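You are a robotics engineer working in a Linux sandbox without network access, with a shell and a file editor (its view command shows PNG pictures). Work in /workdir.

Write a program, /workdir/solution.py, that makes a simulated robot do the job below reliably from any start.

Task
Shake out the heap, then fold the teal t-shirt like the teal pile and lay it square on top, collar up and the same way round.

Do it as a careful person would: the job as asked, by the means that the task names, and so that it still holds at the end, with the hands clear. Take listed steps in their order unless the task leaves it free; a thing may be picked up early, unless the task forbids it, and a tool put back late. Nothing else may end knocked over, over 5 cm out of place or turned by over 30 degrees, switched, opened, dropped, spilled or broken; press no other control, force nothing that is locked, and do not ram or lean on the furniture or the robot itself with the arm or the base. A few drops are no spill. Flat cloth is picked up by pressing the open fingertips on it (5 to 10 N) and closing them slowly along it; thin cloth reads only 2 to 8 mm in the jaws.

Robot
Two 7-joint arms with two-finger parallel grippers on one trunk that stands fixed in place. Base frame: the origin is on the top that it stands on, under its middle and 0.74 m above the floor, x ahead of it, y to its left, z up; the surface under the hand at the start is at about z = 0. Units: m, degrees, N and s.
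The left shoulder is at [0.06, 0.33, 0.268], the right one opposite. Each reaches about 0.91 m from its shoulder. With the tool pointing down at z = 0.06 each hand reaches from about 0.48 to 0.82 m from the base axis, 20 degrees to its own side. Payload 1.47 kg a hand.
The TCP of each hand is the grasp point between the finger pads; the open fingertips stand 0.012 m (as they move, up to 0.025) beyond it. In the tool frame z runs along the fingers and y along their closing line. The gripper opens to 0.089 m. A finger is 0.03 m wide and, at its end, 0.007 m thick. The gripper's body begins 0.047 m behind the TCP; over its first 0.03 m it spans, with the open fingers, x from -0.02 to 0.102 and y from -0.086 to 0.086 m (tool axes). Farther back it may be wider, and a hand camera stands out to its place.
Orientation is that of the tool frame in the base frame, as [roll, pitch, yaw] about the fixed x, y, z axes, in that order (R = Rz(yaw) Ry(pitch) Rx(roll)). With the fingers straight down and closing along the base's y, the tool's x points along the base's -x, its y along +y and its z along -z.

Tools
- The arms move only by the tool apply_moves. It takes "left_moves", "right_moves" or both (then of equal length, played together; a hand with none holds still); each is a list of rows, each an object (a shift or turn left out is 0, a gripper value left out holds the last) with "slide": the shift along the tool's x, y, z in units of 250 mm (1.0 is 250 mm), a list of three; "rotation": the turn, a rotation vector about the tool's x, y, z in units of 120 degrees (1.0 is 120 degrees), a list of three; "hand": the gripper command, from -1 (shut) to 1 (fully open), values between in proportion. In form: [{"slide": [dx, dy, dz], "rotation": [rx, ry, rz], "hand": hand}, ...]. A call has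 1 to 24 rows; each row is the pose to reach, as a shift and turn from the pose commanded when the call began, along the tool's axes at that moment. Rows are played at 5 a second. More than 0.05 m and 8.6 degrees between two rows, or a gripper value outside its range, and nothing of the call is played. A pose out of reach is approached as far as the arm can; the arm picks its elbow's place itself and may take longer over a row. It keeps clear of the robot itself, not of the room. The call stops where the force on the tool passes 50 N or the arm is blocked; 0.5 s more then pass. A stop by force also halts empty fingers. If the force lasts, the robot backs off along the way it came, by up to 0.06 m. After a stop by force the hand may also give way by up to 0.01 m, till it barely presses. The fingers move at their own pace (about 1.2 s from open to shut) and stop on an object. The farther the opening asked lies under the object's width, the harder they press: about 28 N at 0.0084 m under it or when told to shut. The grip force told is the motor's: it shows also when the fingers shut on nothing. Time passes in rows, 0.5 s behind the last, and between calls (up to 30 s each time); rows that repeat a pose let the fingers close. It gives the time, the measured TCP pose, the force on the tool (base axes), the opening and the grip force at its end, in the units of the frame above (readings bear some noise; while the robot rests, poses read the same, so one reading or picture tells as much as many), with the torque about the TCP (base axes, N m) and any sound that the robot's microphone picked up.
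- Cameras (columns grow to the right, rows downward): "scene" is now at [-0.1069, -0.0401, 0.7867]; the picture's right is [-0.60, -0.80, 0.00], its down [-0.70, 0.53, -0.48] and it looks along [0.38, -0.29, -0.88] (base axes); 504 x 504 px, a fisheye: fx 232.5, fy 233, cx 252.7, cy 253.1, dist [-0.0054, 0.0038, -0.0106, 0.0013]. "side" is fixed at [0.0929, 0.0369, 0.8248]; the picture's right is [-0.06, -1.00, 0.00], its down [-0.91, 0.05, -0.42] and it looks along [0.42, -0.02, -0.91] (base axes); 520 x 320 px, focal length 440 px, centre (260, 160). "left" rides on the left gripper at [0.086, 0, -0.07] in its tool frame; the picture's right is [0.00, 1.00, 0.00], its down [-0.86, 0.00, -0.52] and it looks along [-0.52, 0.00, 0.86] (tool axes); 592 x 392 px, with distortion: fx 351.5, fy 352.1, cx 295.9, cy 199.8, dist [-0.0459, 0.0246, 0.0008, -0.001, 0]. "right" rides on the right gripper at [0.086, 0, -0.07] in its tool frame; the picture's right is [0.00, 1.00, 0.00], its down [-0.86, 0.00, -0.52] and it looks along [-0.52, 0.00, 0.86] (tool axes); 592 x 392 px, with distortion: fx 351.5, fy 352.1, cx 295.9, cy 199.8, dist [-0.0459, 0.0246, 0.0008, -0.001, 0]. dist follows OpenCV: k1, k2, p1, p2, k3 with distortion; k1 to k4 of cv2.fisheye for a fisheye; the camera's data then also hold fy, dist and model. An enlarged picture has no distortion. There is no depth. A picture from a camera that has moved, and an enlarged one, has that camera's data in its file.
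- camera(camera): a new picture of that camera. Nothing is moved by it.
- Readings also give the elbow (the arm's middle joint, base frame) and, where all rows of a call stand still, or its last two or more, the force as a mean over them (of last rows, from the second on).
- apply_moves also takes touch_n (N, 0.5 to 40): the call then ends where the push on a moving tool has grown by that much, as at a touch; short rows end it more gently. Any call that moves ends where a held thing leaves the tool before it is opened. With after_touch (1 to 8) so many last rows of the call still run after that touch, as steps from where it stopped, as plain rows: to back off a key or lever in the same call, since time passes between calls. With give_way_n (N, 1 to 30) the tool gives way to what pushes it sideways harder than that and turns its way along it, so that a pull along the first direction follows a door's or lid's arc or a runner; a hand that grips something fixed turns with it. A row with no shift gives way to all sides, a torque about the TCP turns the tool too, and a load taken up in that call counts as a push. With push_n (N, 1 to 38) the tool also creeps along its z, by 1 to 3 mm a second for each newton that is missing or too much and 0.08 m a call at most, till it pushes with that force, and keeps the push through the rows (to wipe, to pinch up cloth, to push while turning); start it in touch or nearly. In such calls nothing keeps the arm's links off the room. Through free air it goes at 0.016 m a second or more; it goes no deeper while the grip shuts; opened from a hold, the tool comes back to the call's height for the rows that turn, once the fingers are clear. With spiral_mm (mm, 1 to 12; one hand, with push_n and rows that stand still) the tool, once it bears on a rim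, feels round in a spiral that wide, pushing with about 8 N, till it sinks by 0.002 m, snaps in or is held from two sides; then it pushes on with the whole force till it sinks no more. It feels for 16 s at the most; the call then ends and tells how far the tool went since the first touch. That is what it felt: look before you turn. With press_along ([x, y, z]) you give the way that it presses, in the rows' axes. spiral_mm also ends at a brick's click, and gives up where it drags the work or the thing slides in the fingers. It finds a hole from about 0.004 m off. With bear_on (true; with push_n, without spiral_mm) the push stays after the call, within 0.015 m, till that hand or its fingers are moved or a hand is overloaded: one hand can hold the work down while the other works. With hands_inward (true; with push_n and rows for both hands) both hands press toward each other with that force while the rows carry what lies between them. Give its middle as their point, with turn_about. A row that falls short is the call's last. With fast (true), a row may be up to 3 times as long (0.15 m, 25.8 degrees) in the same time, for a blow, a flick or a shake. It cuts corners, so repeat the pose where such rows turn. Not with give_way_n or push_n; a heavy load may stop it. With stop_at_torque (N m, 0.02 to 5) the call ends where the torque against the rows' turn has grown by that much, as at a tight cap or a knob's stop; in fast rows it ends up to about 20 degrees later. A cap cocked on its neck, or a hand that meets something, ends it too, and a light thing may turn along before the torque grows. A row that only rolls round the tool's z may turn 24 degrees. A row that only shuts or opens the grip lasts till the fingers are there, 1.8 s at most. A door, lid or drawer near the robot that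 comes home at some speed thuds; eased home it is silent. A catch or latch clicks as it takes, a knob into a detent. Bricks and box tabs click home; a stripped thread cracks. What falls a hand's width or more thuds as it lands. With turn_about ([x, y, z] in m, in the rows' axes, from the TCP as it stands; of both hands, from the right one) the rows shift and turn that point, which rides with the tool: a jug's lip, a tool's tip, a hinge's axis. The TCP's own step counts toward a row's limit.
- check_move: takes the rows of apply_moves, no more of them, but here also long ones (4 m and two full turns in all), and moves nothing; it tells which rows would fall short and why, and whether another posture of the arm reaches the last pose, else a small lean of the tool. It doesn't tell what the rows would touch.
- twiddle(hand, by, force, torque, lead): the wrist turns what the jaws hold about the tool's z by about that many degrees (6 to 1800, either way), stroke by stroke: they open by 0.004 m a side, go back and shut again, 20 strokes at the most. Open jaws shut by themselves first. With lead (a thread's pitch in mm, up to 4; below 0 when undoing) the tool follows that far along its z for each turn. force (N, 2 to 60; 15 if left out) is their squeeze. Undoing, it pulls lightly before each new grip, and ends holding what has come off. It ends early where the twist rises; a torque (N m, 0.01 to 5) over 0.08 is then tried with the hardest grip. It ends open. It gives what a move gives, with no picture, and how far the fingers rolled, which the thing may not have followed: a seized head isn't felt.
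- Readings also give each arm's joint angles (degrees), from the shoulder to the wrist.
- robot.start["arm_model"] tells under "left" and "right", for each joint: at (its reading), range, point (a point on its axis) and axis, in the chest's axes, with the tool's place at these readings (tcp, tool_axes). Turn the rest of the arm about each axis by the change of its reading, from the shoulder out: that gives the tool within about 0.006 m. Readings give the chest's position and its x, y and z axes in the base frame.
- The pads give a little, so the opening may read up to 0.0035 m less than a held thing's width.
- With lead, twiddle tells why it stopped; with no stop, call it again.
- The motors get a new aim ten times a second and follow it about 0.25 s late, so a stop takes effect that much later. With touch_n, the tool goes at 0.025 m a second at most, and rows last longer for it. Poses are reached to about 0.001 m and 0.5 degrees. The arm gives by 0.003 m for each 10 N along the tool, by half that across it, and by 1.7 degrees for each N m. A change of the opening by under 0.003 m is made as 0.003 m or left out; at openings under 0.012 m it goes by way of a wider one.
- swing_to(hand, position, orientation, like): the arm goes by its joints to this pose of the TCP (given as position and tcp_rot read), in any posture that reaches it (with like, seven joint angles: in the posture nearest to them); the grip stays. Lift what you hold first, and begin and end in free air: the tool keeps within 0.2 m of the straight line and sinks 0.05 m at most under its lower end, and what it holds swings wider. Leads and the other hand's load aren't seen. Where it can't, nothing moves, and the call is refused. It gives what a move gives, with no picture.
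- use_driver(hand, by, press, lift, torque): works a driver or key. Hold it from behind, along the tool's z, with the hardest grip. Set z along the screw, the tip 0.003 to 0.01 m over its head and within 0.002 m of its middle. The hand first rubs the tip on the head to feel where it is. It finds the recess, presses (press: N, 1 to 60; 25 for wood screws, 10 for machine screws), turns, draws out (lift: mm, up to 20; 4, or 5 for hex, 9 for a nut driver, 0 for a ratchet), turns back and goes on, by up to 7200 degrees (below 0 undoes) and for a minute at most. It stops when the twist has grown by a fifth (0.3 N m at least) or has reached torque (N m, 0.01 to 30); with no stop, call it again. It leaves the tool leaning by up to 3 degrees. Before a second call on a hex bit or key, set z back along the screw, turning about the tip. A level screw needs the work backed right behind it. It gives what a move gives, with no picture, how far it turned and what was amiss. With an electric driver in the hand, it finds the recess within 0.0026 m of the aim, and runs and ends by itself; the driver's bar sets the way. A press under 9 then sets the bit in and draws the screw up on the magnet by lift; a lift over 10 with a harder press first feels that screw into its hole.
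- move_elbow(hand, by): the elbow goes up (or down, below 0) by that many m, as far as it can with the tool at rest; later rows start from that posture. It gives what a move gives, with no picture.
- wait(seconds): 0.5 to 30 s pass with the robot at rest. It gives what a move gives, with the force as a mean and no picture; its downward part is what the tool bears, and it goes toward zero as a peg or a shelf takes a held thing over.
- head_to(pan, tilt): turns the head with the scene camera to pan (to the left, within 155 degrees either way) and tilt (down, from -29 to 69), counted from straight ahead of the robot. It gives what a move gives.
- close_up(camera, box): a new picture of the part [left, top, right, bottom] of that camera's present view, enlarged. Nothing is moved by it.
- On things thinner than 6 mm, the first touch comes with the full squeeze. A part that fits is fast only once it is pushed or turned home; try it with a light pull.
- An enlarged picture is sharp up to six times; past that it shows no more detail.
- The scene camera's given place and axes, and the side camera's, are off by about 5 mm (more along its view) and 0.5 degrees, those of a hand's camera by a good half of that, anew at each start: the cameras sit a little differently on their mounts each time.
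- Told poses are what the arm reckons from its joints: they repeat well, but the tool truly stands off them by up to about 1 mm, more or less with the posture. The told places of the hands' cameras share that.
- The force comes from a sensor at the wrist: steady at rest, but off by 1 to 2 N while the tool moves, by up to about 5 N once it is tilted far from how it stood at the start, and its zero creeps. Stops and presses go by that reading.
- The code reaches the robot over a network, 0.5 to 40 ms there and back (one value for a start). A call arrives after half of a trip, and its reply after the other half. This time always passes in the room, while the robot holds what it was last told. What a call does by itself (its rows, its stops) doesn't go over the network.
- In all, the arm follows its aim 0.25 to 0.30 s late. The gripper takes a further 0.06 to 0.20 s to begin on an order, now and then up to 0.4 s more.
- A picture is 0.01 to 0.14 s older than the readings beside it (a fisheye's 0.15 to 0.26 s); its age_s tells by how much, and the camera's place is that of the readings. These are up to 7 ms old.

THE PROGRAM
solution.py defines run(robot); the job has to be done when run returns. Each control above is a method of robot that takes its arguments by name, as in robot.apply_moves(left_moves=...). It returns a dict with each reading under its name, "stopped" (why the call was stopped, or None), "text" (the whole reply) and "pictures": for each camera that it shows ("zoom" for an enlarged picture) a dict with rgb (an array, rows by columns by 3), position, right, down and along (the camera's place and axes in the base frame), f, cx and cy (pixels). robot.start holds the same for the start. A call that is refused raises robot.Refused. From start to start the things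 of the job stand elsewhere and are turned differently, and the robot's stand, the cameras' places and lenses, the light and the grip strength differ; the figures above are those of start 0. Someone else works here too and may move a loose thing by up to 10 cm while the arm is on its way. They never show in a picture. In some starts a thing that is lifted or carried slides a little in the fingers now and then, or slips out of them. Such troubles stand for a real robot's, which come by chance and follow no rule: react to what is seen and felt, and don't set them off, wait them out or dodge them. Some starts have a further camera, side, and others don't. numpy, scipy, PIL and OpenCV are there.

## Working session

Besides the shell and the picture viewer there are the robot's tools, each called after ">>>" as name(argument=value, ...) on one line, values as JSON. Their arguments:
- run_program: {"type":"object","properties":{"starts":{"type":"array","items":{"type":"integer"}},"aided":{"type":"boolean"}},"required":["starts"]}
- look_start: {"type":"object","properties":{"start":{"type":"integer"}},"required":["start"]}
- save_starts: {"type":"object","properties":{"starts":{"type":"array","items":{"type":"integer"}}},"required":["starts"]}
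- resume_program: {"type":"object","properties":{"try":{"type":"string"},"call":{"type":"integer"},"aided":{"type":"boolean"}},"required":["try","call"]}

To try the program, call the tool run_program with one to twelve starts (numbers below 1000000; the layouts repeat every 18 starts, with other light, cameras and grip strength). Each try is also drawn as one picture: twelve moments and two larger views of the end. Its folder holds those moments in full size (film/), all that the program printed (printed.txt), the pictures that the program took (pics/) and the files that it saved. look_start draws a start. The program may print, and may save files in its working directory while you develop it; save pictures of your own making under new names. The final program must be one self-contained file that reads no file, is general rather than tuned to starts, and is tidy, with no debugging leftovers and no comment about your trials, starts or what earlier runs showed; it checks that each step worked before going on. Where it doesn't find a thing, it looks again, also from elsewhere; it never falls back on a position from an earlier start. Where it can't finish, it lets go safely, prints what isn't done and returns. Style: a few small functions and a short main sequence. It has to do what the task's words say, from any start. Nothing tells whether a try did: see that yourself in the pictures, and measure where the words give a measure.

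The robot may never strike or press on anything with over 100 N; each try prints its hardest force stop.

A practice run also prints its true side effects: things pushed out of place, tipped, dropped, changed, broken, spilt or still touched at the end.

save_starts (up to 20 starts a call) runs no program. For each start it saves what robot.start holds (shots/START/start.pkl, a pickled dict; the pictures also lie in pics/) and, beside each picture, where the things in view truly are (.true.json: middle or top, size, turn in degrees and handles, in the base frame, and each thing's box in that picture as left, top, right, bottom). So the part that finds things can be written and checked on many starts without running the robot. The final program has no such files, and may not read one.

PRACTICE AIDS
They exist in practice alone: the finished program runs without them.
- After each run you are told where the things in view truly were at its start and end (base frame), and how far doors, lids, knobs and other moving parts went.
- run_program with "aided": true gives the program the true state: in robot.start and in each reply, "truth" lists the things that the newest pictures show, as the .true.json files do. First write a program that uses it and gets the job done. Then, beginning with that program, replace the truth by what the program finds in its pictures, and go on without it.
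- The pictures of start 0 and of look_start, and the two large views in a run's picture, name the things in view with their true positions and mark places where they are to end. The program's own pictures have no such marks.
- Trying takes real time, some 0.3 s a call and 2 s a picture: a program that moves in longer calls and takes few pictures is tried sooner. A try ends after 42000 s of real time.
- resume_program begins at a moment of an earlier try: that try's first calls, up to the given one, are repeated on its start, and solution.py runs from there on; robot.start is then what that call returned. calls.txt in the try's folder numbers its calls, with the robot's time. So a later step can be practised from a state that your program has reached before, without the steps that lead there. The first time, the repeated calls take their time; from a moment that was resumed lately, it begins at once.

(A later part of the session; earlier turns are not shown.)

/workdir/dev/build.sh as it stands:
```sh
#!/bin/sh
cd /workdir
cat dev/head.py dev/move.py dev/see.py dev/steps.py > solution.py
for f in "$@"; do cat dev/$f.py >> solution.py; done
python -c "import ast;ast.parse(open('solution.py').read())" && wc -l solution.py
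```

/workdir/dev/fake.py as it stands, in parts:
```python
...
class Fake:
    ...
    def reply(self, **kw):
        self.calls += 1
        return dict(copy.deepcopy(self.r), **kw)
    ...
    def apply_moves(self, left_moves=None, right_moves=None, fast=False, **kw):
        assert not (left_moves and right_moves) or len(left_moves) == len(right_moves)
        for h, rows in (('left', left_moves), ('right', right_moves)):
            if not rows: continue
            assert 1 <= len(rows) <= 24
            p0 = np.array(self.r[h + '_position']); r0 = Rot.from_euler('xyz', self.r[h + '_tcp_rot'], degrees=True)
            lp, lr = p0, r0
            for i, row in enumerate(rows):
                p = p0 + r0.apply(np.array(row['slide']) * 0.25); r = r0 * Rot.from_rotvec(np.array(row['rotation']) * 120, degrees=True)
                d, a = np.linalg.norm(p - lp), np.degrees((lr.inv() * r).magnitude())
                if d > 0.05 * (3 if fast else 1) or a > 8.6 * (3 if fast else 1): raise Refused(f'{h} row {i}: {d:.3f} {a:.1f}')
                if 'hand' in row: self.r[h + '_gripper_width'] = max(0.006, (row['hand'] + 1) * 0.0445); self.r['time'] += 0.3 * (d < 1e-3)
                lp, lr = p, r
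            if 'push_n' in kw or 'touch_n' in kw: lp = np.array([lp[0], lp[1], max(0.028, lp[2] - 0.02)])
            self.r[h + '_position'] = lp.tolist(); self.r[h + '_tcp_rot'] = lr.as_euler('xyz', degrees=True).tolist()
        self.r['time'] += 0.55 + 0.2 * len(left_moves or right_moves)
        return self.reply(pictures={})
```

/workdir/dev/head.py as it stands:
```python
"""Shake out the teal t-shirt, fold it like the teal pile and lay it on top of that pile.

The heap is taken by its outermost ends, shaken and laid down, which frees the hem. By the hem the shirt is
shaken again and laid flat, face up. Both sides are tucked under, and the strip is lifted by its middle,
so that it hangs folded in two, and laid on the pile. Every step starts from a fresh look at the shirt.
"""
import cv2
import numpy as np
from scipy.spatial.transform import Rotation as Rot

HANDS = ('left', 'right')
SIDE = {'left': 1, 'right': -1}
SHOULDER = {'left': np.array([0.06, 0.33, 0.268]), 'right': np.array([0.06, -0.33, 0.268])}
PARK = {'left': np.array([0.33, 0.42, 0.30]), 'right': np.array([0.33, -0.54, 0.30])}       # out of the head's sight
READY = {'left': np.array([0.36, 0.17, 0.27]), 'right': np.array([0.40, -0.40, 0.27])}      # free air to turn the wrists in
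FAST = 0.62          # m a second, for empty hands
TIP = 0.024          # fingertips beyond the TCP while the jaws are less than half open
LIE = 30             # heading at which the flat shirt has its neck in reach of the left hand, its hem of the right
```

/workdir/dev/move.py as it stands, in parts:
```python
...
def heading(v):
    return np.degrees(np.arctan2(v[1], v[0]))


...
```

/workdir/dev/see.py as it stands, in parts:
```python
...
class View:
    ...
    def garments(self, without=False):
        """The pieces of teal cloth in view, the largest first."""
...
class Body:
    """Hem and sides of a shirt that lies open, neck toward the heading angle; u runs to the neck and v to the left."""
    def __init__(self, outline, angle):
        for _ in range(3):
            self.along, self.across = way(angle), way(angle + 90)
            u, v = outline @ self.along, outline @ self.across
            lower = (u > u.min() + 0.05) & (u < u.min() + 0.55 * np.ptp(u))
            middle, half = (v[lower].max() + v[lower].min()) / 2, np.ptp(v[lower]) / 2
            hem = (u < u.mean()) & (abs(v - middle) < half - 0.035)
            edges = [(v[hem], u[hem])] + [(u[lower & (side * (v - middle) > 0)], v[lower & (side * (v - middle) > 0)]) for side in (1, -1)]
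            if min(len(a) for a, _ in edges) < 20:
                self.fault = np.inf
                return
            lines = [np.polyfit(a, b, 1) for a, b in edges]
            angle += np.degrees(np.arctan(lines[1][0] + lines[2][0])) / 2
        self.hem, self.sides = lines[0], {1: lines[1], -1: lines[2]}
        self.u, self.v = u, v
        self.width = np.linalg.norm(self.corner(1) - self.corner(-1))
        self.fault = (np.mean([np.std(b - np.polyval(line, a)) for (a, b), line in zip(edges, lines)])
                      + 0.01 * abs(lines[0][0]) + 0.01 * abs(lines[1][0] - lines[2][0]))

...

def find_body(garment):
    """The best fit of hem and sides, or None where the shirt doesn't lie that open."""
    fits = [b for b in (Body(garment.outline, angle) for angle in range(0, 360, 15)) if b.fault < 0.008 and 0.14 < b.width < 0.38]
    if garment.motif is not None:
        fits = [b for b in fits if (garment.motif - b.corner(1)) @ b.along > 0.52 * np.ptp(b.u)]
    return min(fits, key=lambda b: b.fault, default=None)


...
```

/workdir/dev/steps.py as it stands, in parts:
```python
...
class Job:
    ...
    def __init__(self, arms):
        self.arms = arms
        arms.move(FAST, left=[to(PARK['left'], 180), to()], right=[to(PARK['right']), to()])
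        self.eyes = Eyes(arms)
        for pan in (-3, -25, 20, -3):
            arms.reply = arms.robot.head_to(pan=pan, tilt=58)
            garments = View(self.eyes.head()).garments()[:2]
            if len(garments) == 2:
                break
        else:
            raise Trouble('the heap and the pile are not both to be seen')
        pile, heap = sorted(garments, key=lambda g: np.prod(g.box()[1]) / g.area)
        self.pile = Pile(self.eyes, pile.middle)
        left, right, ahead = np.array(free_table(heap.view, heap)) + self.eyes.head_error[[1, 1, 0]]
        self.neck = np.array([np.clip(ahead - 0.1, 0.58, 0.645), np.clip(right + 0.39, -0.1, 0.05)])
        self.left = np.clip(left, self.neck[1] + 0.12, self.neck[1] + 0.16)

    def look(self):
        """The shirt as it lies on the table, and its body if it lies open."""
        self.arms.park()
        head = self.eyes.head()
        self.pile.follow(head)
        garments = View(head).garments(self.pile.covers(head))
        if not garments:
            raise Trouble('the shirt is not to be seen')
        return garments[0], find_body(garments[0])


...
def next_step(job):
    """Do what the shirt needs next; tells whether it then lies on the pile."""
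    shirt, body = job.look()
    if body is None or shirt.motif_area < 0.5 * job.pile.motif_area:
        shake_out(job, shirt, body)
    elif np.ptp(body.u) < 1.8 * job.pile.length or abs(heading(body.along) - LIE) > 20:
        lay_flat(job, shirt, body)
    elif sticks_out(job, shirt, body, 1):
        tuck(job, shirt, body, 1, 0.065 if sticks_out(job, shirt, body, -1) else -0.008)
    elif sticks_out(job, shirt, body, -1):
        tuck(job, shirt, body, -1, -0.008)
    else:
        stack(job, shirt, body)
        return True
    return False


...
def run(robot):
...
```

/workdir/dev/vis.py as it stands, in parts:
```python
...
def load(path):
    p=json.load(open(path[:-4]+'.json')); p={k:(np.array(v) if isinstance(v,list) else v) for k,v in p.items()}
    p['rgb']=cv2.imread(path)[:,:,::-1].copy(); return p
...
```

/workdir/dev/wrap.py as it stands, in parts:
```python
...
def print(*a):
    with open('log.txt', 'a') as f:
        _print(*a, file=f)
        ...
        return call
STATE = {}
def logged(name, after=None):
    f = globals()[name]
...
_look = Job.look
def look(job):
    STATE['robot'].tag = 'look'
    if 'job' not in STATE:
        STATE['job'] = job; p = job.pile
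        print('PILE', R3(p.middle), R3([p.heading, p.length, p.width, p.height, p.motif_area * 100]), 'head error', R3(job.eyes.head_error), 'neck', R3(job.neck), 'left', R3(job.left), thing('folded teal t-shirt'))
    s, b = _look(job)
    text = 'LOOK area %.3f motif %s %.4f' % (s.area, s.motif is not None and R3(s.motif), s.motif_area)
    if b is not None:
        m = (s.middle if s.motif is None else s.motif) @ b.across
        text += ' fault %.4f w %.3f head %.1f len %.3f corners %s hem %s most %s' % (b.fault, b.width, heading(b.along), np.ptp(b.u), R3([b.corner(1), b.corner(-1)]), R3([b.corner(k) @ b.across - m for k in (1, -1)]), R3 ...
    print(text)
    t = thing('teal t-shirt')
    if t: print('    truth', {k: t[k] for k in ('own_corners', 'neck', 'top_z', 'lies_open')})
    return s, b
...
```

```bash
cd /workdir && sed -i 's/np.clip(right + 0.39, -0.1, 0.05)/np.clip(right + 0.378, -0.1, 0.05)/' dev/steps.py && cat > dev/smoke.py <<'E'
import sys,os,pickle,glob; sys.path[:0]=['/workdir/dev','/workdir']
os.makedirs('/workdir/tmp/smoke',exist_ok=True); os.chdir('/workdir/tmp/smoke')
for f in glob.glob('*'): os.remove(f)
import fake, solution as S, numpy as np
L=lambda f:pickle.load(open(glob.glob('/workdir/runs/'+f+'.pkl')[0],'rb'))[:2]
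for hang in ('008_start3/s01_hang1','008_start0/s01_hang1'):
    looks=['013_start3/a_head','012_start3/s02_laid1','012_start3/s06_laid2','012_start12/s11_tucked','012_start12/s16_tucked']
    lefts=['013_start3/a_left','013_start3/b_pile1','013_start3/b_pile2','013_start3/c_heap']
    def pics(self,cam,box):
        tag=S.STATE['robot'].tag
        if cam=='scene': return L(looks.pop(0) if tag=='look' else hang if tag=='shake_out' else '013_start3/a_head')
        if cam=='left' and lefts: return L(lefts.pop(0))
        return L('013_start3/a_right' if tag=='start' else '013_start3/b_pile2')
    S.offset=lambda *a:(np.zeros(2),1)
    f=fake.Fake(3,pics); S.STATE.clear()
    for h in S.HANDS: f.r[h+'_gripper_width']=0.0888
    S.run(f); print(f.r['time'],f.calls)
E
sed -i "s/self.r\[h + '_gripper_width'\] = max(0.006, (row\['hand'\] + 1) \* 0.0445)/self.r[h + '_gripper_width'] = max(0.005, (row['hand'] + 1) * 0.0445)/" dev/fake.py
dev/build.sh wrap && python dev/smoke.py; grep -v '^ #' tmp/smoke/log.txt | cut -c1-240 | head -40
```

```text
762 solution.py
On the pile []
END neck [0.201, -0.304, 0.005] corners [[0.183, -0.323, 0.002], [0.287, -0.127, 0.004], [0.233, -0.107, 0.004], [0.1, -0.289, 0.008]] own [[0.184, -0.14, 0.001], [0.208, -0.209, 0.001], [0.119, -0.286, 0.001], [0.268, -0.147, 0.001]] 0.111

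131.19999999999987 93
On the pile []
END neck [0.201, -0.304, 0.005] corners [[0.183, -0.323, 0.002], [0.287, -0.127, 0.004], [0.233, -0.107, 0.004], [0.1, -0.289, 0.008]] own [[0.184, -0.14, 0.001], [0.208, -0.209, 0.001], [0.119, -0.286, 0.001], [0.268, -0.147, 0.001]] 0.111
On the pile []
END neck [0.201, -0.304, 0.005] corners [[0.183, -0.323, 0.002], [0.287, -0.127, 0.004], [0.233, -0.107, 0.004], [0.1, -0.289, 0.008]] own [[0.184, -0.14, 0.001], [0.208, -0.209, 0.001], [0.119, -0.286, 0.001], [0.268, -0.147, 0.001]] 0.111

132.7999999999999 93
   camera error [-2.422, -3.478, -6.587]
   camera error [-0.179, -2.589, 1.162]
   free [0.06, -0.456, 0.76]
PILE [0.305, 0.182] [-12.265, 0.214, 0.176, 0.04, 0.902] head error [0.0, 0.0, 0.0] neck [0.645, -0.078] left 0.06 {'name': 'folded teal t-shirt', 'centre': [0.306, 0.182, 0.031], 'size': [0.189, 0.229, 0.021], 'yaw': -103.0, 'tilt': 0, 'fo
LOOK area 0.033 motif False 0.0000 fault 0.0067 w 0.168 head -166.9 len 0.243 corners [[0.617, -0.125], [0.546, 0.027]] hem [0.076, -0.088] most [0.087, -0.102]
    truth {'own_corners': [[0.455, 0.006, 0.001], [0.464, -0.066, 0.001], [0.361, -0.123, 0.001], [0.536, -0.018, 0.001]], 'neck': [0.437, -0.157, 0.005], 'top_z': 0.111, 'lies_open': 0.2}
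== shake_out
LOOK area 0.099 motif [0.617, -0.187] 0.0081 fault 0.0012 w 0.319 head 7.2 len 0.321 corners [[0.337, -0.064], [0.386, -0.379]] hem [0.157, -0.161] most [0.19, -0.239]
    truth {'own_corners': [[0.33, -0.065, 0.002], [0.376, -0.381, 0.009], [0.633, -0.408, 0.011], [0.602, -0.012, 0.014]], 'neck': [0.513, -0.204, 0.002], 'top_z': 0.049, 'lies_open': 0.67}
== lay_flat
LOOK area 0.140 motif [0.484, -0.186] 0.0090 fault 0.0018 w 0.317 head 29.9 len 0.437 corners [[0.187, -0.179], [0.355, -0.448]] hem [0.154, -0.163] most [0.21, -0.208]
    truth {'own_corners': [[0.173, -0.176, 0.002], [0.328, -0.45, 0.005], [0.602, -0.292, 0.001], [0.414, 0.008, 0.007]], 'neck': [0.621, -0.103, 0.002], 'top_z': 0.025, 'lies_open': 0.94}
== tuck 1 0.065
LOOK area 0.112 motif [0.437, -0.133] 0.0088 fault 0.0008 w 0.251 head 31.1 len 0.435 corners [[0.162, -0.183], [0.292, -0.397]] hem [0.099, -0.152] most [0.102, -0.223]
    truth {'own_corners': [[0.19, -0.215, 0.002], [0.308, -0.386, 0.017], [0.6, -0.279, 0.001], [0.497, -0.1, 0.007]], 'neck': [0.589, -0.046, 0.002], 'top_z': 0.026, 'lies_open': 0.78}
== tuck -1 -0.008
LOOK area 0.084 motif [0.449, -0.147] 0.0097 fault 0.0017 w 0.210 head 30.9 len 0.434 corners [[0.164, -0.187], [0.275, -0.366]] hem [0.111, -0.099] most [0.112, -0.1]
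    truth {'own_corners': [[0.196, -0.217, 0.002], [0.259, -0.318, 0.002], [0.552, -0.14, 0.001], [0.497, -0.103, 0.006]], 'neck': [0.597, -0.062, 0.002], 'top_z': 0.023, 'lies_open': 0.58}
== stack
== stack_faults
On the pile []
END neck [0.201, -0.304, 0.005] corners [[0.183, -0.323, 0.002], [0.287, -0.127, 0.004], [0.233, -0.107, 0.004], [0.1, -0.289, 0.008]] own [[0.184, -0.14, 0.001], [0.208, -0.209, 0.001], [0.119, -0.286, 0.001], [0.268, -0.147, 0.001]] 0.111
   camera error [-2.422, -3.478, -6.587]
   camera error [-0.179, -2.589, 1.162]
   free [0.06, -0.456, 0.76]
PILE [0.305, 0.182] [-12.265, 0.214, 0.176, 0.04, 0.902] head error [0.0, 0.0, 0.0] neck [0.645, -0.078] left 0.06 {'name': 'folded teal t-shirt', 'centre': [0.306, 0.182, 0.031], 'size': [0.189, 0.229, 0.021], 'yaw': -103.0, 'tilt': 0, 'fo
LOOK area 0.033 motif False 0.0000 fault 0.0067 w 0.168 head -166.9 len 0.243 corners [[0.617, -0.125], [0.546, 0.027]] hem [0.076, -0.088] most [0.087, -0.102]
    truth {'own_corners': [[0.455, 0.006, 0.001], [0.464, -0.066, 0.001], [0.361, -0.123, 0.001], [0.536, -0.018, 0.001]], 'neck': [0.437, -0.157, 0.005], 'top_z': 0.111, 'lies_open': 0.2}
== shake_out
LOOK area 0.099 motif [0.617, -0.187] 0.0081 fault 0.0012 w 0.319 head 7.2 len 0.321 corners [[0.337, -0.064], [0.386, -0.379]] hem [0.157, -0.161] most [0.19, -0.239]
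    truth {'own_corners': [[0.33, -0.065, 0.002], [0.376, -0.381, 0.009], [0.633, -0.408, 0.011], [0.602, -0.012, 0.014]], 'neck': [0.513, -0.204, 0.002], 'top_z': 0.049, 'lies_open': 0.67}
== lay_flat
LOOK area 0.140 motif [0.484, -0.186] 0.0090 fault 0.0018 w 0.317 head 29.9 len 0.437 corners [[0.187, -0.179], [0.355, -0.448]] hem [0.154, -0.163] most [0.21, -0.208]
    truth {'own_corners': [[0.173, -0.176, 0.002], [0.328, -0.45, 0.005], [0.602, -0.292, 0.001], [0.414, 0.008, 0.007]], 'neck': [0.621, -0.103, 0.002], 'top_z': 0.025, 'lies_open': 0.94}
== tuck 1 0.065
LOOK area 0.112 motif [0.437, -0.133] 0.0088 fault 0.0008 w 0.251 head 31.1 len 0.435 corners [[0.162, -0.183], [0.292, -0.397]] hem [0.099, -0.152] most [0.102, -0.223]
    truth {'own_corners': [[0.19, -0.215, 0.002], [0.308, -0.386, 0.017], [0.6, -0.279, 0.001], [0.497, -0.1, 0.007]], 'neck': [0.589, -0.046, 0.002], 'top_z': 0.026, 'lies_open': 0.78}
== tuck -1 -0.008
LOOK area 0.084 motif [0.449, -0.147] 0.0097 fault 0.0017 w 0.210 head 30.9 len 0.434 corners [[0.164, -0.187], [0.275, -0.366]] hem [0.111, -0.099] most [0.112, -0.1]
    truth {'own_corners': [[0.196, -0.217, 0.002], [0.259, -0.318, 0.002], [0.552, -0.14, 0.001], [0.497, -0.103, 0.006]], 'neck': [0.597, -0.062, 0.002], 'top_z': 0.023, 'lies_open': 0.58}
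```

```bash
cd /workdir && python - <<'E'
s=open('dev/see.py').read()
s=s.replace('''def find_body(garment):
    """The best fit of hem and sides, or None where the shirt doesn't lie that open."""
    fits = [b for b in (Body(garment.outline, angle) for angle in range(0, 360, 15)) if b.fault < 0.008 and 0.14 < b.width < 0.38]
''','''def find_body(garment, pile):
    """The best fit of hem and sides, or None where the shirt lies open neither in its width nor in its length."""
    fits = [b for b in (Body(garment.outline, angle) for angle in range(0, 360, 15)) if b.fault < 0.008]
    fits = [b for b in fits if 0.8 < b.width / pile.width < 2.1 and (b.width > 1.55 * pile.width or b.length > 1.75 * pile.length)]
''').replace("> 0.52 * np.ptp(b.u)]","> 0.52 * b.length]").replace("        self.u, self.v = u, v\n","        self.u, self.v, self.length = u, v, np.ptp(u)\n")
open('dev/see.py','w').write(s)
s=open('dev/steps.py').read()
s=s.replace("find_body(garments[0])","find_body(garments[0], self.pile)")
s=s.replace("elif np.ptp(body.u) < 1.8 * job.pile.length or abs(heading(body.along) - LIE) > 20:","elif body.width > 1.55 * job.pile.width and (body.length < 1.8 * job.pile.length or abs(heading(body.along) - LIE) > 20):")
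open('dev/steps.py','w').write(s)
s=open('dev/wrap.py').read()
s=s.replace("    s, b = _look(job)\n","    s, b = _look(job)\n    if job.arms.reply['time'] > LIMIT:\n        raise RuntimeError('time limit')\n").replace("STATE = {}","STATE = {}\nLIMIT = 175")
open('dev/wrap.py','w').write(s)
E
dev/build.sh wrap && python dev/smoke.py | grep -v END; grep '^LOOK' tmp/smoke/log.txt | cut -c1-100 | head -3
```

```text
766 solution.py
On the pile []

134.7499999999999 96
On the pile []
On the pile []

136.34999999999988 96
LOOK area 0.033 motif False 0.0000
LOOK area 0.099 motif [0.617, -0.187] 0.0081 fault 0.0012 w 0.319 head 7.2 len 0.321 corners [[0.337
LOOK area 0.140 motif [0.484, -0.186] 0.0090 fault 0.0018 w 0.317 head 29.9 len 0.437 corners [[0.18
```

>>> run_program(starts=[0,1,6,8,3,12], aided=true)

```text
start 0: the program ran to its end; ended at 52 s after 39 calls; force stops 0; side effects: none; picture: runs/014_start0/film.png
truly, at the start (base frame, m): teal t-shirt middle [0.441, -0.067, 0.032], its own corners (two of the hem, then the upper outer ends) [[0.445, -0.146, 0.001], [0.436, -0.074, 0.001], [0.539, -0.018, 0.001], [0.364, -0.122, 0.001]], the middle of its top edge [0.463, 0.017, 0.005], 21% lying open; folded teal t-shirt middle [0.304, 0.184, 0.031], turned -110.0 degrees; folded teal t-shirt middle [0.303, 0.191, 0.01], turned -113.0 degrees; laundry tray middle [0.619, 0.245, 0.03], turned -90.0 degrees; storm peg middle [0.42, 0.37, 0.008], turned -100.0 degrees; storm peg middle [0.36, 0.37, 0.008], turned -82.0 degrees; peg tin middle [0.25, 0.37, 0.02], turned -90.0 degrees
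truly, at the end (base frame, m): teal t-shirt middle [0.507, -0.232, 0.01], its own corners (two of the hem, then the upper outer ends) [[0.667, -0.077, 0.002], [0.372, -0.051, 0.003], [0.302, -0.271, 0.001], [0.647, -0.36, 0.001]], the middle of its top edge [0.488, -0.196, 0.002], 60% lying open; leaflet middle [0.931, -0.4, 0.133], turned 90.0 degrees; orange shorts middle [0.614, -0.599, 0.038], its own corners (two of the hem, then the upper outer ends) [[0.568, -0.589, 0.005], [0.577, -0.719, 0.005], [0.682, -0.717, 0.01], [0.707, -0.569, 0.006]], the middle of its top edge [0.634, -0.675, 0.005], 18% lying open; laundry tray middle [0.62, -0.62, 0.03], turned -90.0 degrees; folded orange shorts middle [0.329, -0.624, 0.024], turned -89.0 degrees; folded orange shorts middle [0.31, -0.627, 0.008], turned -91.0 degrees
oses[h].T]), grips[h][int(np.ceil(k - 1e-6))])
    ~~~~~~~~~^^^^^^^^^^^^^^^^^^^^^^^^^^^^^^^^^^^^^^^^^^^^^^^^^^^^^^^^^^^^^^^^^^^^^^^^^^^^^^^^^^^^^^^^^^^^^^^^^^^^^^^^^^^^^^^^^^^^^^^^^^
                   for k in places] for h in ways}, **({'fast': True} if fast else {}))
                   ^^^^^^^^^^^^^^^^^^^^^^^^^^^^^^^^^^^^^^^^^^^^^^^^^^^^^^^^^^^^^^^^^^^^
  File "solution.py", line 123, in play
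    raise Trouble(self.reply['stopped'] or short[0])
<run_path>.Trouble: left hand out of reach, approached as far as the arm can: row 1 (row 1: the arm is stretched; short by 0.009 m and 3.0 degrees)

Trying again: the shirt has been moved
END neck [0.303, -0.295, 0.002] corners [[0.523, -0.407, 0.007], [0.435, -0.116, 0.01], [0.144, -0.199, 0.003], [0.142, -0.445, 0.009]] own [[0.43, -0.121, 0.002], [0.144, -0.199, 0.003], [0.154, -0.43, 0.001], [0.509, -0.394, 0.001]] 0.044

start 1: the program ran to its end; ended at 157 s after 95 calls; force stops 0; side effects: none; picture: runs/014_start1/film.png
truly, at the start (base frame, m): teal t-shirt middle [0.441, 0.033, 0.032], its own corners (two of the hem, then the upper outer ends) [[0.445, -0.046, 0.001], [0.436, 0.026, 0.001], [0.539, 0.082, 0.001], [0.364, -0.022, 0.001]], the middle of its top edge [0.463, 0.117, 0.005], 21% lying open; folded teal t-shirt middle [0.319, 0.274, 0.031], turned -91.0 degrees; folded teal t-shirt middle [0.318, 0.276, 0.01], turned -93.0 degrees; storm peg middle [0.36, 0.47, 0.008], turned -82.0 degrees; storm peg middle [0.42, 0.47, 0.008], turned -100.0 degrees; peg tin middle [0.25, 0.47, 0.02], turned -90.0 degrees; laundry tray middle [0.597, 0.339, 0.03], turned -88.0 degrees
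truly, at the end (base frame, m): teal t-shirt middle [0.308, 0.281, 0.057], its own corners (two of the hem, then the upper outer ends) [[0.383, 0.336, 0.057], [0.381, 0.21, 0.05], [0.359, 0.276, 0.053], [0.364, 0.297, 0.049]], the middle of its top edge [0.416, 0.279, 0.043], 28% lying open; folded orange shorts middle [0.329, -0.524, 0.024], turned -89.0 degrees; folded orange shorts middle [0.31, -0.527, 0.008], turned -91.0 degrees; storm peg middle [0.36, 0.47, 0.008], turned -82.0 degrees; peg tin middle [0.25, 0.47, 0.02], turned -90.0 degrees; folded teal t-shirt middle [0.319, 0.274, 0.031], turned -91.0 degrees; storm peg middle [0.42, 0.47, 0.008], turned -100.0 degrees; folded teal t-shirt middle [0.318, 0.276, 0.01], turned -93.0 degrees; orange shorts middle [0.614, -0.499, 0.038], its own corners (two of the hem, then the upper outer ends) [[0.568, -0.489, 0.005], [0.577, -0.619, 0.005], [0.682, -0.617, 0.01], [0.707, -0.469, 0.006]], the middle of its top edge [0.634, -0.575, 0.005], 18% lying open; laundry tray middle [0.597, 0.339, 0.03], turned -88.0 degrees; laundry tray middle [0.62, -0.52, 0.03], turned -90.0 degrees
On the pile ['it sticks out by 3.0 cm']
END neck [0.096, 0.004, 0.043] corners [[-0.107, -0.079, 0.049], [0.099, -0.086, 0.049], [0.073, 0.119, 0.046], [-0.11, 0.08, 0.057]] own [[0.063, 0.061, 0.057], [0.061, -0.065, 0.05], [0.039, 0.001, 0.053], [0.044, 0.022, 0.049]] 0.082

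start 6: the program ran to its end; ended at 184 s after 110 calls; force stops 0; side effects: none; picture: runs/014_start6/film.png
truly, at the start (base frame, m): teal t-shirt middle [0.391, -0.017, 0.032], its own corners (two of the hem, then the upper outer ends) [[0.395, -0.096, 0.001], [0.386, -0.024, 0.001], [0.489, 0.032, 0.001], [0.314, -0.072, 0.001]], the middle of its top edge [0.413, 0.067, 0.005], 21% lying open; folded teal t-shirt middle [0.293, 0.237, 0.031], turned -76.0 degrees; folded teal t-shirt middle [0.292, 0.246, 0.01], turned -78.0 degrees; laundry tray middle [0.57, 0.31, 0.03], turned -90.0 degrees; storm peg middle [0.37, 0.42, 0.008], turned -100.0 degrees; storm peg middle [0.31, 0.42, 0.008], turned -82.0 degrees
truly, at the end (base frame, m): teal t-shirt middle [0.285, 0.234, 0.056], its own corners (two of the hem, then the upper outer ends) [[0.316, 0.298, 0.046], [0.37, 0.201, 0.046], [0.337, 0.243, 0.055], [0.345, 0.271, 0.052]], the middle of its top edge [0.403, 0.268, 0.042], 32% lying open; folded orange shorts middle [0.279, -0.574, 0.024], turned -89.0 degrees; storm peg middle [0.31, 0.42, 0.008], turned -82.0 degrees; storm peg middle [0.37, 0.42, 0.008], turned -100.0 degrees; folded orange shorts middle [0.259, -0.577, 0.008], turned -91.0 degrees; peg tin middle [0.2, 0.42, 0.02], turned -90.0 degrees; folded teal t-shirt middle [0.293, 0.237, 0.031], turned -76.0 degrees; folded teal t-shirt middle [0.292, 0.246, 0.01], turned -78.0 degrees; orange shorts middle [0.563, -0.55, 0.038], its own corners (two of the hem, then the upper outer ends) [[0.518, -0.539, 0.005], [0.527, -0.669, 0.005], [0.631, -0.668, 0.01], [0.657, -0.52, 0.006]], the middle of its top edge [0.584, -0.625, 0.005], 18% lying open; laundry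 tray middle [0.57, -0.57, 0.03], turned -90.0 degrees; laundry tray middle [0.57, 0.31, 0.03], turned -90.0 degrees
On the pile ['it sticks out by 2.5 cm']
END neck [0.113, 0.001, 0.042] corners [[-0.108, -0.089, 0.059], [0.113, -0.082, 0.06], [0.069, 0.121, 0.035], [-0.118, 0.09, 0.057]] own [[0.037, 0.053, 0.046], [0.064, -0.055, 0.046], [0.043, -0.006, 0.055], [0.058, 0.019, 0.052]] 0.081

start 8: the program ran to its end; ended at 48 s after 38 calls; force stops 0; side effects: none; picture: runs/014_start8/film.png
truly, at the start (base frame, m): teal t-shirt middle [0.441, -0.067, 0.032], its own corners (two of the hem, then the upper outer ends) [[0.445, -0.146, 0.001], [0.436, -0.074, 0.001], [0.539, -0.018, 0.001], [0.364, -0.122, 0.001]], the middle of its top edge [0.463, 0.017, 0.005], 21% lying open; folded teal t-shirt middle [0.302, 0.167, 0.031], turned -69.0 degrees; folded teal t-shirt middle [0.3, 0.171, 0.01], turned -71.0 degrees; laundry tray middle [0.603, 0.247, 0.03], turned -93.0 degrees; folded orange shorts middle [0.329, -0.624, 0.024], turned -89.0 degrees; storm peg middle [0.36, 0.37, 0.008], turned -82.0 degrees; storm peg middle [0.42, 0.37, 0.008], turned -100.0 degrees; folded orange shorts middle [0.309, -0.627, 0.008], turned -91.0 degrees
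truly, at the end (base frame, m): teal t-shirt middle [0.536, -0.227, 0.012], its own corners (two of the hem, then the upper outer ends) [[0.677, -0.064, 0.003], [0.38, -0.075, 0.002], [0.347, -0.272, 0.011], [0.658, -0.354, 0.021]], the middle of its top edge [0.514, -0.2, 0.002], 54% lying open; leaflet middle [0.931, -0.4, 0.133], turned 90.0 degrees; orange shorts middle [0.613, -0.6, 0.038], its own corners (two of the hem, then the upper outer ends) [[0.568, -0.589, 0.005], [0.577, -0.719, 0.005], [0.681, -0.718, 0.01], [0.707, -0.57, 0.006]], the middle of its top edge [0.634, -0.675, 0.005], 18% lying open; laundry tray middle [0.62, -0.62, 0.03], turned -90.0 degrees; folded orange shorts middle [0.329, -0.624, 0.024], turned -89.0 degrees; folded orange shorts middle [0.309, -0.627, 0.008], turned -91.0 degrees
solution.py", line 115, in play
    self.reply = self.robot.apply_moves(**{h + '_moves': self.rows(h, s[:count]) for h, s in steps.items()}, **options)
                 ~~~~~~~~~~~~~~~~~~~~~~^^^^^^^^^^^^^^^^^^^^^^^^^^^^^^^^^^^^^^^^^^^^^^^^^^^^^^^^^^^^^^^^^^^^^^^^^^^^^^^^
  File "solution.py", line 693, in call
    r = getattr(self.r, name)(**kw)
           ~~~~~~~~~~~~^^
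Refused: row 1 steps farther than a row can; nothing moved

Trying again: left hand out of reach, approached as far as the arm can: row 7 (row 7: the arm is stretched; short by 0.01 m and 4.0 degrees)
END neck [0.056, -0.421, 0.002] corners [[-0.135, -0.428, 0.002], [0.191, -0.624, 0.007], [0.262, -0.356, 0.012], [-0.022, -0.251, 0.012]] own [[0.258, -0.357, 0.003], [-0.021, -0.255, 0.002], [-0.126, -0.425, 0.011], [0.131, -0.618, 0.021]] 0.052

start 3: the program ran to its end; ended at 143 s after 94 calls; force stops 0; side effects: none; picture: runs/014_start3/film.png
truly, at the start (base frame, m): teal t-shirt middle [0.459, -0.073, 0.032], its own corners (two of the hem, then the upper outer ends) [[0.455, 0.006, 0.001], [0.464, -0.066, 0.001], [0.361, -0.123, 0.001], [0.536, -0.018, 0.001]], the middle of its top edge [0.437, -0.157, 0.005], 20% lying open; folded teal t-shirt middle [0.306, 0.182, 0.031], turned -103.0 degrees; folded teal t-shirt middle [0.304, 0.184, 0.01], turned -105.0 degrees; laundry tray middle [0.61, 0.212, 0.03], turned -91.0 degrees; storm peg middle [0.42, 0.37, 0.008], turned -100.0 degrees; storm peg middle [0.36, 0.37, 0.008], turned -82.0 degrees; peg tin middle [0.25, 0.37, 0.02], turned -90.0 degrees
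truly, at the end (base frame, m): teal t-shirt middle [0.294, 0.184, 0.057], its own corners (two of the hem, then the upper outer ends) [[0.393, 0.254, 0.045], [0.372, 0.118, 0.05], [0.329, 0.169, 0.047], [0.316, 0.196, 0.046]], the middle of its top edge [0.401, 0.157, 0.043], 29% lying open; folded orange shorts middle [0.329, -0.624, 0.024], turned -89.0 degrees; storm peg middle [0.36, 0.37, 0.008], turned -82.0 degrees; folded orange shorts middle [0.309, -0.627, 0.008], turned -91.0 degrees; peg tin middle [0.25, 0.37, 0.02], turned -90.0 degrees; storm peg middle [0.42, 0.37, 0.008], turned -100.0 degrees; folded teal t-shirt middle [0.306, 0.182, 0.031], turned -103.0 degrees; folded teal t-shirt middle [0.304, 0.184, 0.01], turned -105.0 degrees; orange shorts middle [0.613, -0.6, 0.038], its own corners (two of the hem, then the upper outer ends) [[0.568, -0.589, 0.005], [0.577, -0.719, 0.005], [0.681, -0.718, 0.01], [0.707, -0.57, 0.006]], the middle of its top edge [0.634, -0.675, 0.005], 18% lying open; laundry tray middle [0.62, -0.62, 0.03], turned -90.0 degrees
On the pile ['it sticks out by 2.4 cm']
END neck [0.095, -0.004, 0.043] corners [[0.095, -0.093, 0.051], [0.086, 0.092, 0.055], [-0.111, 0.084, 0.056], [-0.11, -0.086, 0.052]] own [[0.066, 0.089, 0.045], [0.076, -0.048, 0.05], [0.022, -0.008, 0.047], [0.004, 0.015, 0.046]] 0.08

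start 12: the program ran to its end; ended at 152 s after 94 calls; force stops 0; side effects: none; picture: runs/014_start12/film.png
truly, at the start (base frame, m): teal t-shirt middle [0.459, -0.073, 0.032], its own corners (two of the hem, then the upper outer ends) [[0.455, 0.006, 0.001], [0.464, -0.066, 0.001], [0.361, -0.123, 0.001], [0.536, -0.018, 0.001]], the middle of its top edge [0.437, -0.157, 0.005], 20% lying open; folded teal t-shirt middle [0.31, 0.172, 0.031], turned -89.0 degrees; folded teal t-shirt middle [0.309, 0.175, 0.01], turned -92.0 degrees; laundry tray middle [0.608, 0.236, 0.03], turned -94.0 degrees; storm peg middle [0.42, 0.37, 0.008], turned -100.0 degrees; storm peg middle [0.36, 0.37, 0.008], turned -82.0 degrees; peg tin middle [0.25, 0.37, 0.02], turned -90.0 degrees
truly, at the end (base frame, m): teal t-shirt middle [0.298, 0.17, 0.054], its own corners (two of the hem, then the upper outer ends) [[0.386, 0.232, 0.059], [0.386, 0.107, 0.045], [0.359, 0.141, 0.047], [0.337, 0.164, 0.046]], the middle of its top edge [0.414, 0.187, 0.043], 29% lying open; folded orange shorts middle [0.329, -0.624, 0.024], turned -89.0 degrees; storm peg middle [0.36, 0.37, 0.008], turned -82.0 degrees; folded orange shorts middle [0.309, -0.627, 0.008], turned -91.0 degrees; peg tin middle [0.25, 0.37, 0.02], turned -90.0 degrees; storm peg middle [0.42, 0.37, 0.008], turned -100.0 degrees; folded teal t-shirt middle [0.31, 0.172, 0.031], turned -89.0 degrees; folded teal t-shirt middle [0.309, 0.175, 0.01], turned -92.0 degrees; orange shorts middle [0.613, -0.6, 0.038], its own corners (two of the hem, then the upper outer ends) [[0.568, -0.589, 0.005], [0.577, -0.719, 0.005], [0.681, -0.718, 0.01], [0.707, -0.57, 0.006]], the middle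 of its top edge [0.634, -0.675, 0.005], 18% lying open; laundry tray middle [0.62, -0.62, 0.03], turned -90.0 degrees; laundry tray middle [0.608, 0.236, 0.03], turned -94.0 degrees
On the pile []
END neck [0.103, 0.013, 0.043] corners [[-0.107, -0.085, 0.056], [0.098, -0.086, 0.048], [0.09, 0.101, 0.059], [-0.109, 0.084, 0.058]] own [[0.077, 0.059, 0.059], [0.072, -0.066, 0.045], [0.046, -0.031, 0.047], [0.025, -0.007, 0.046]] 0.075
```

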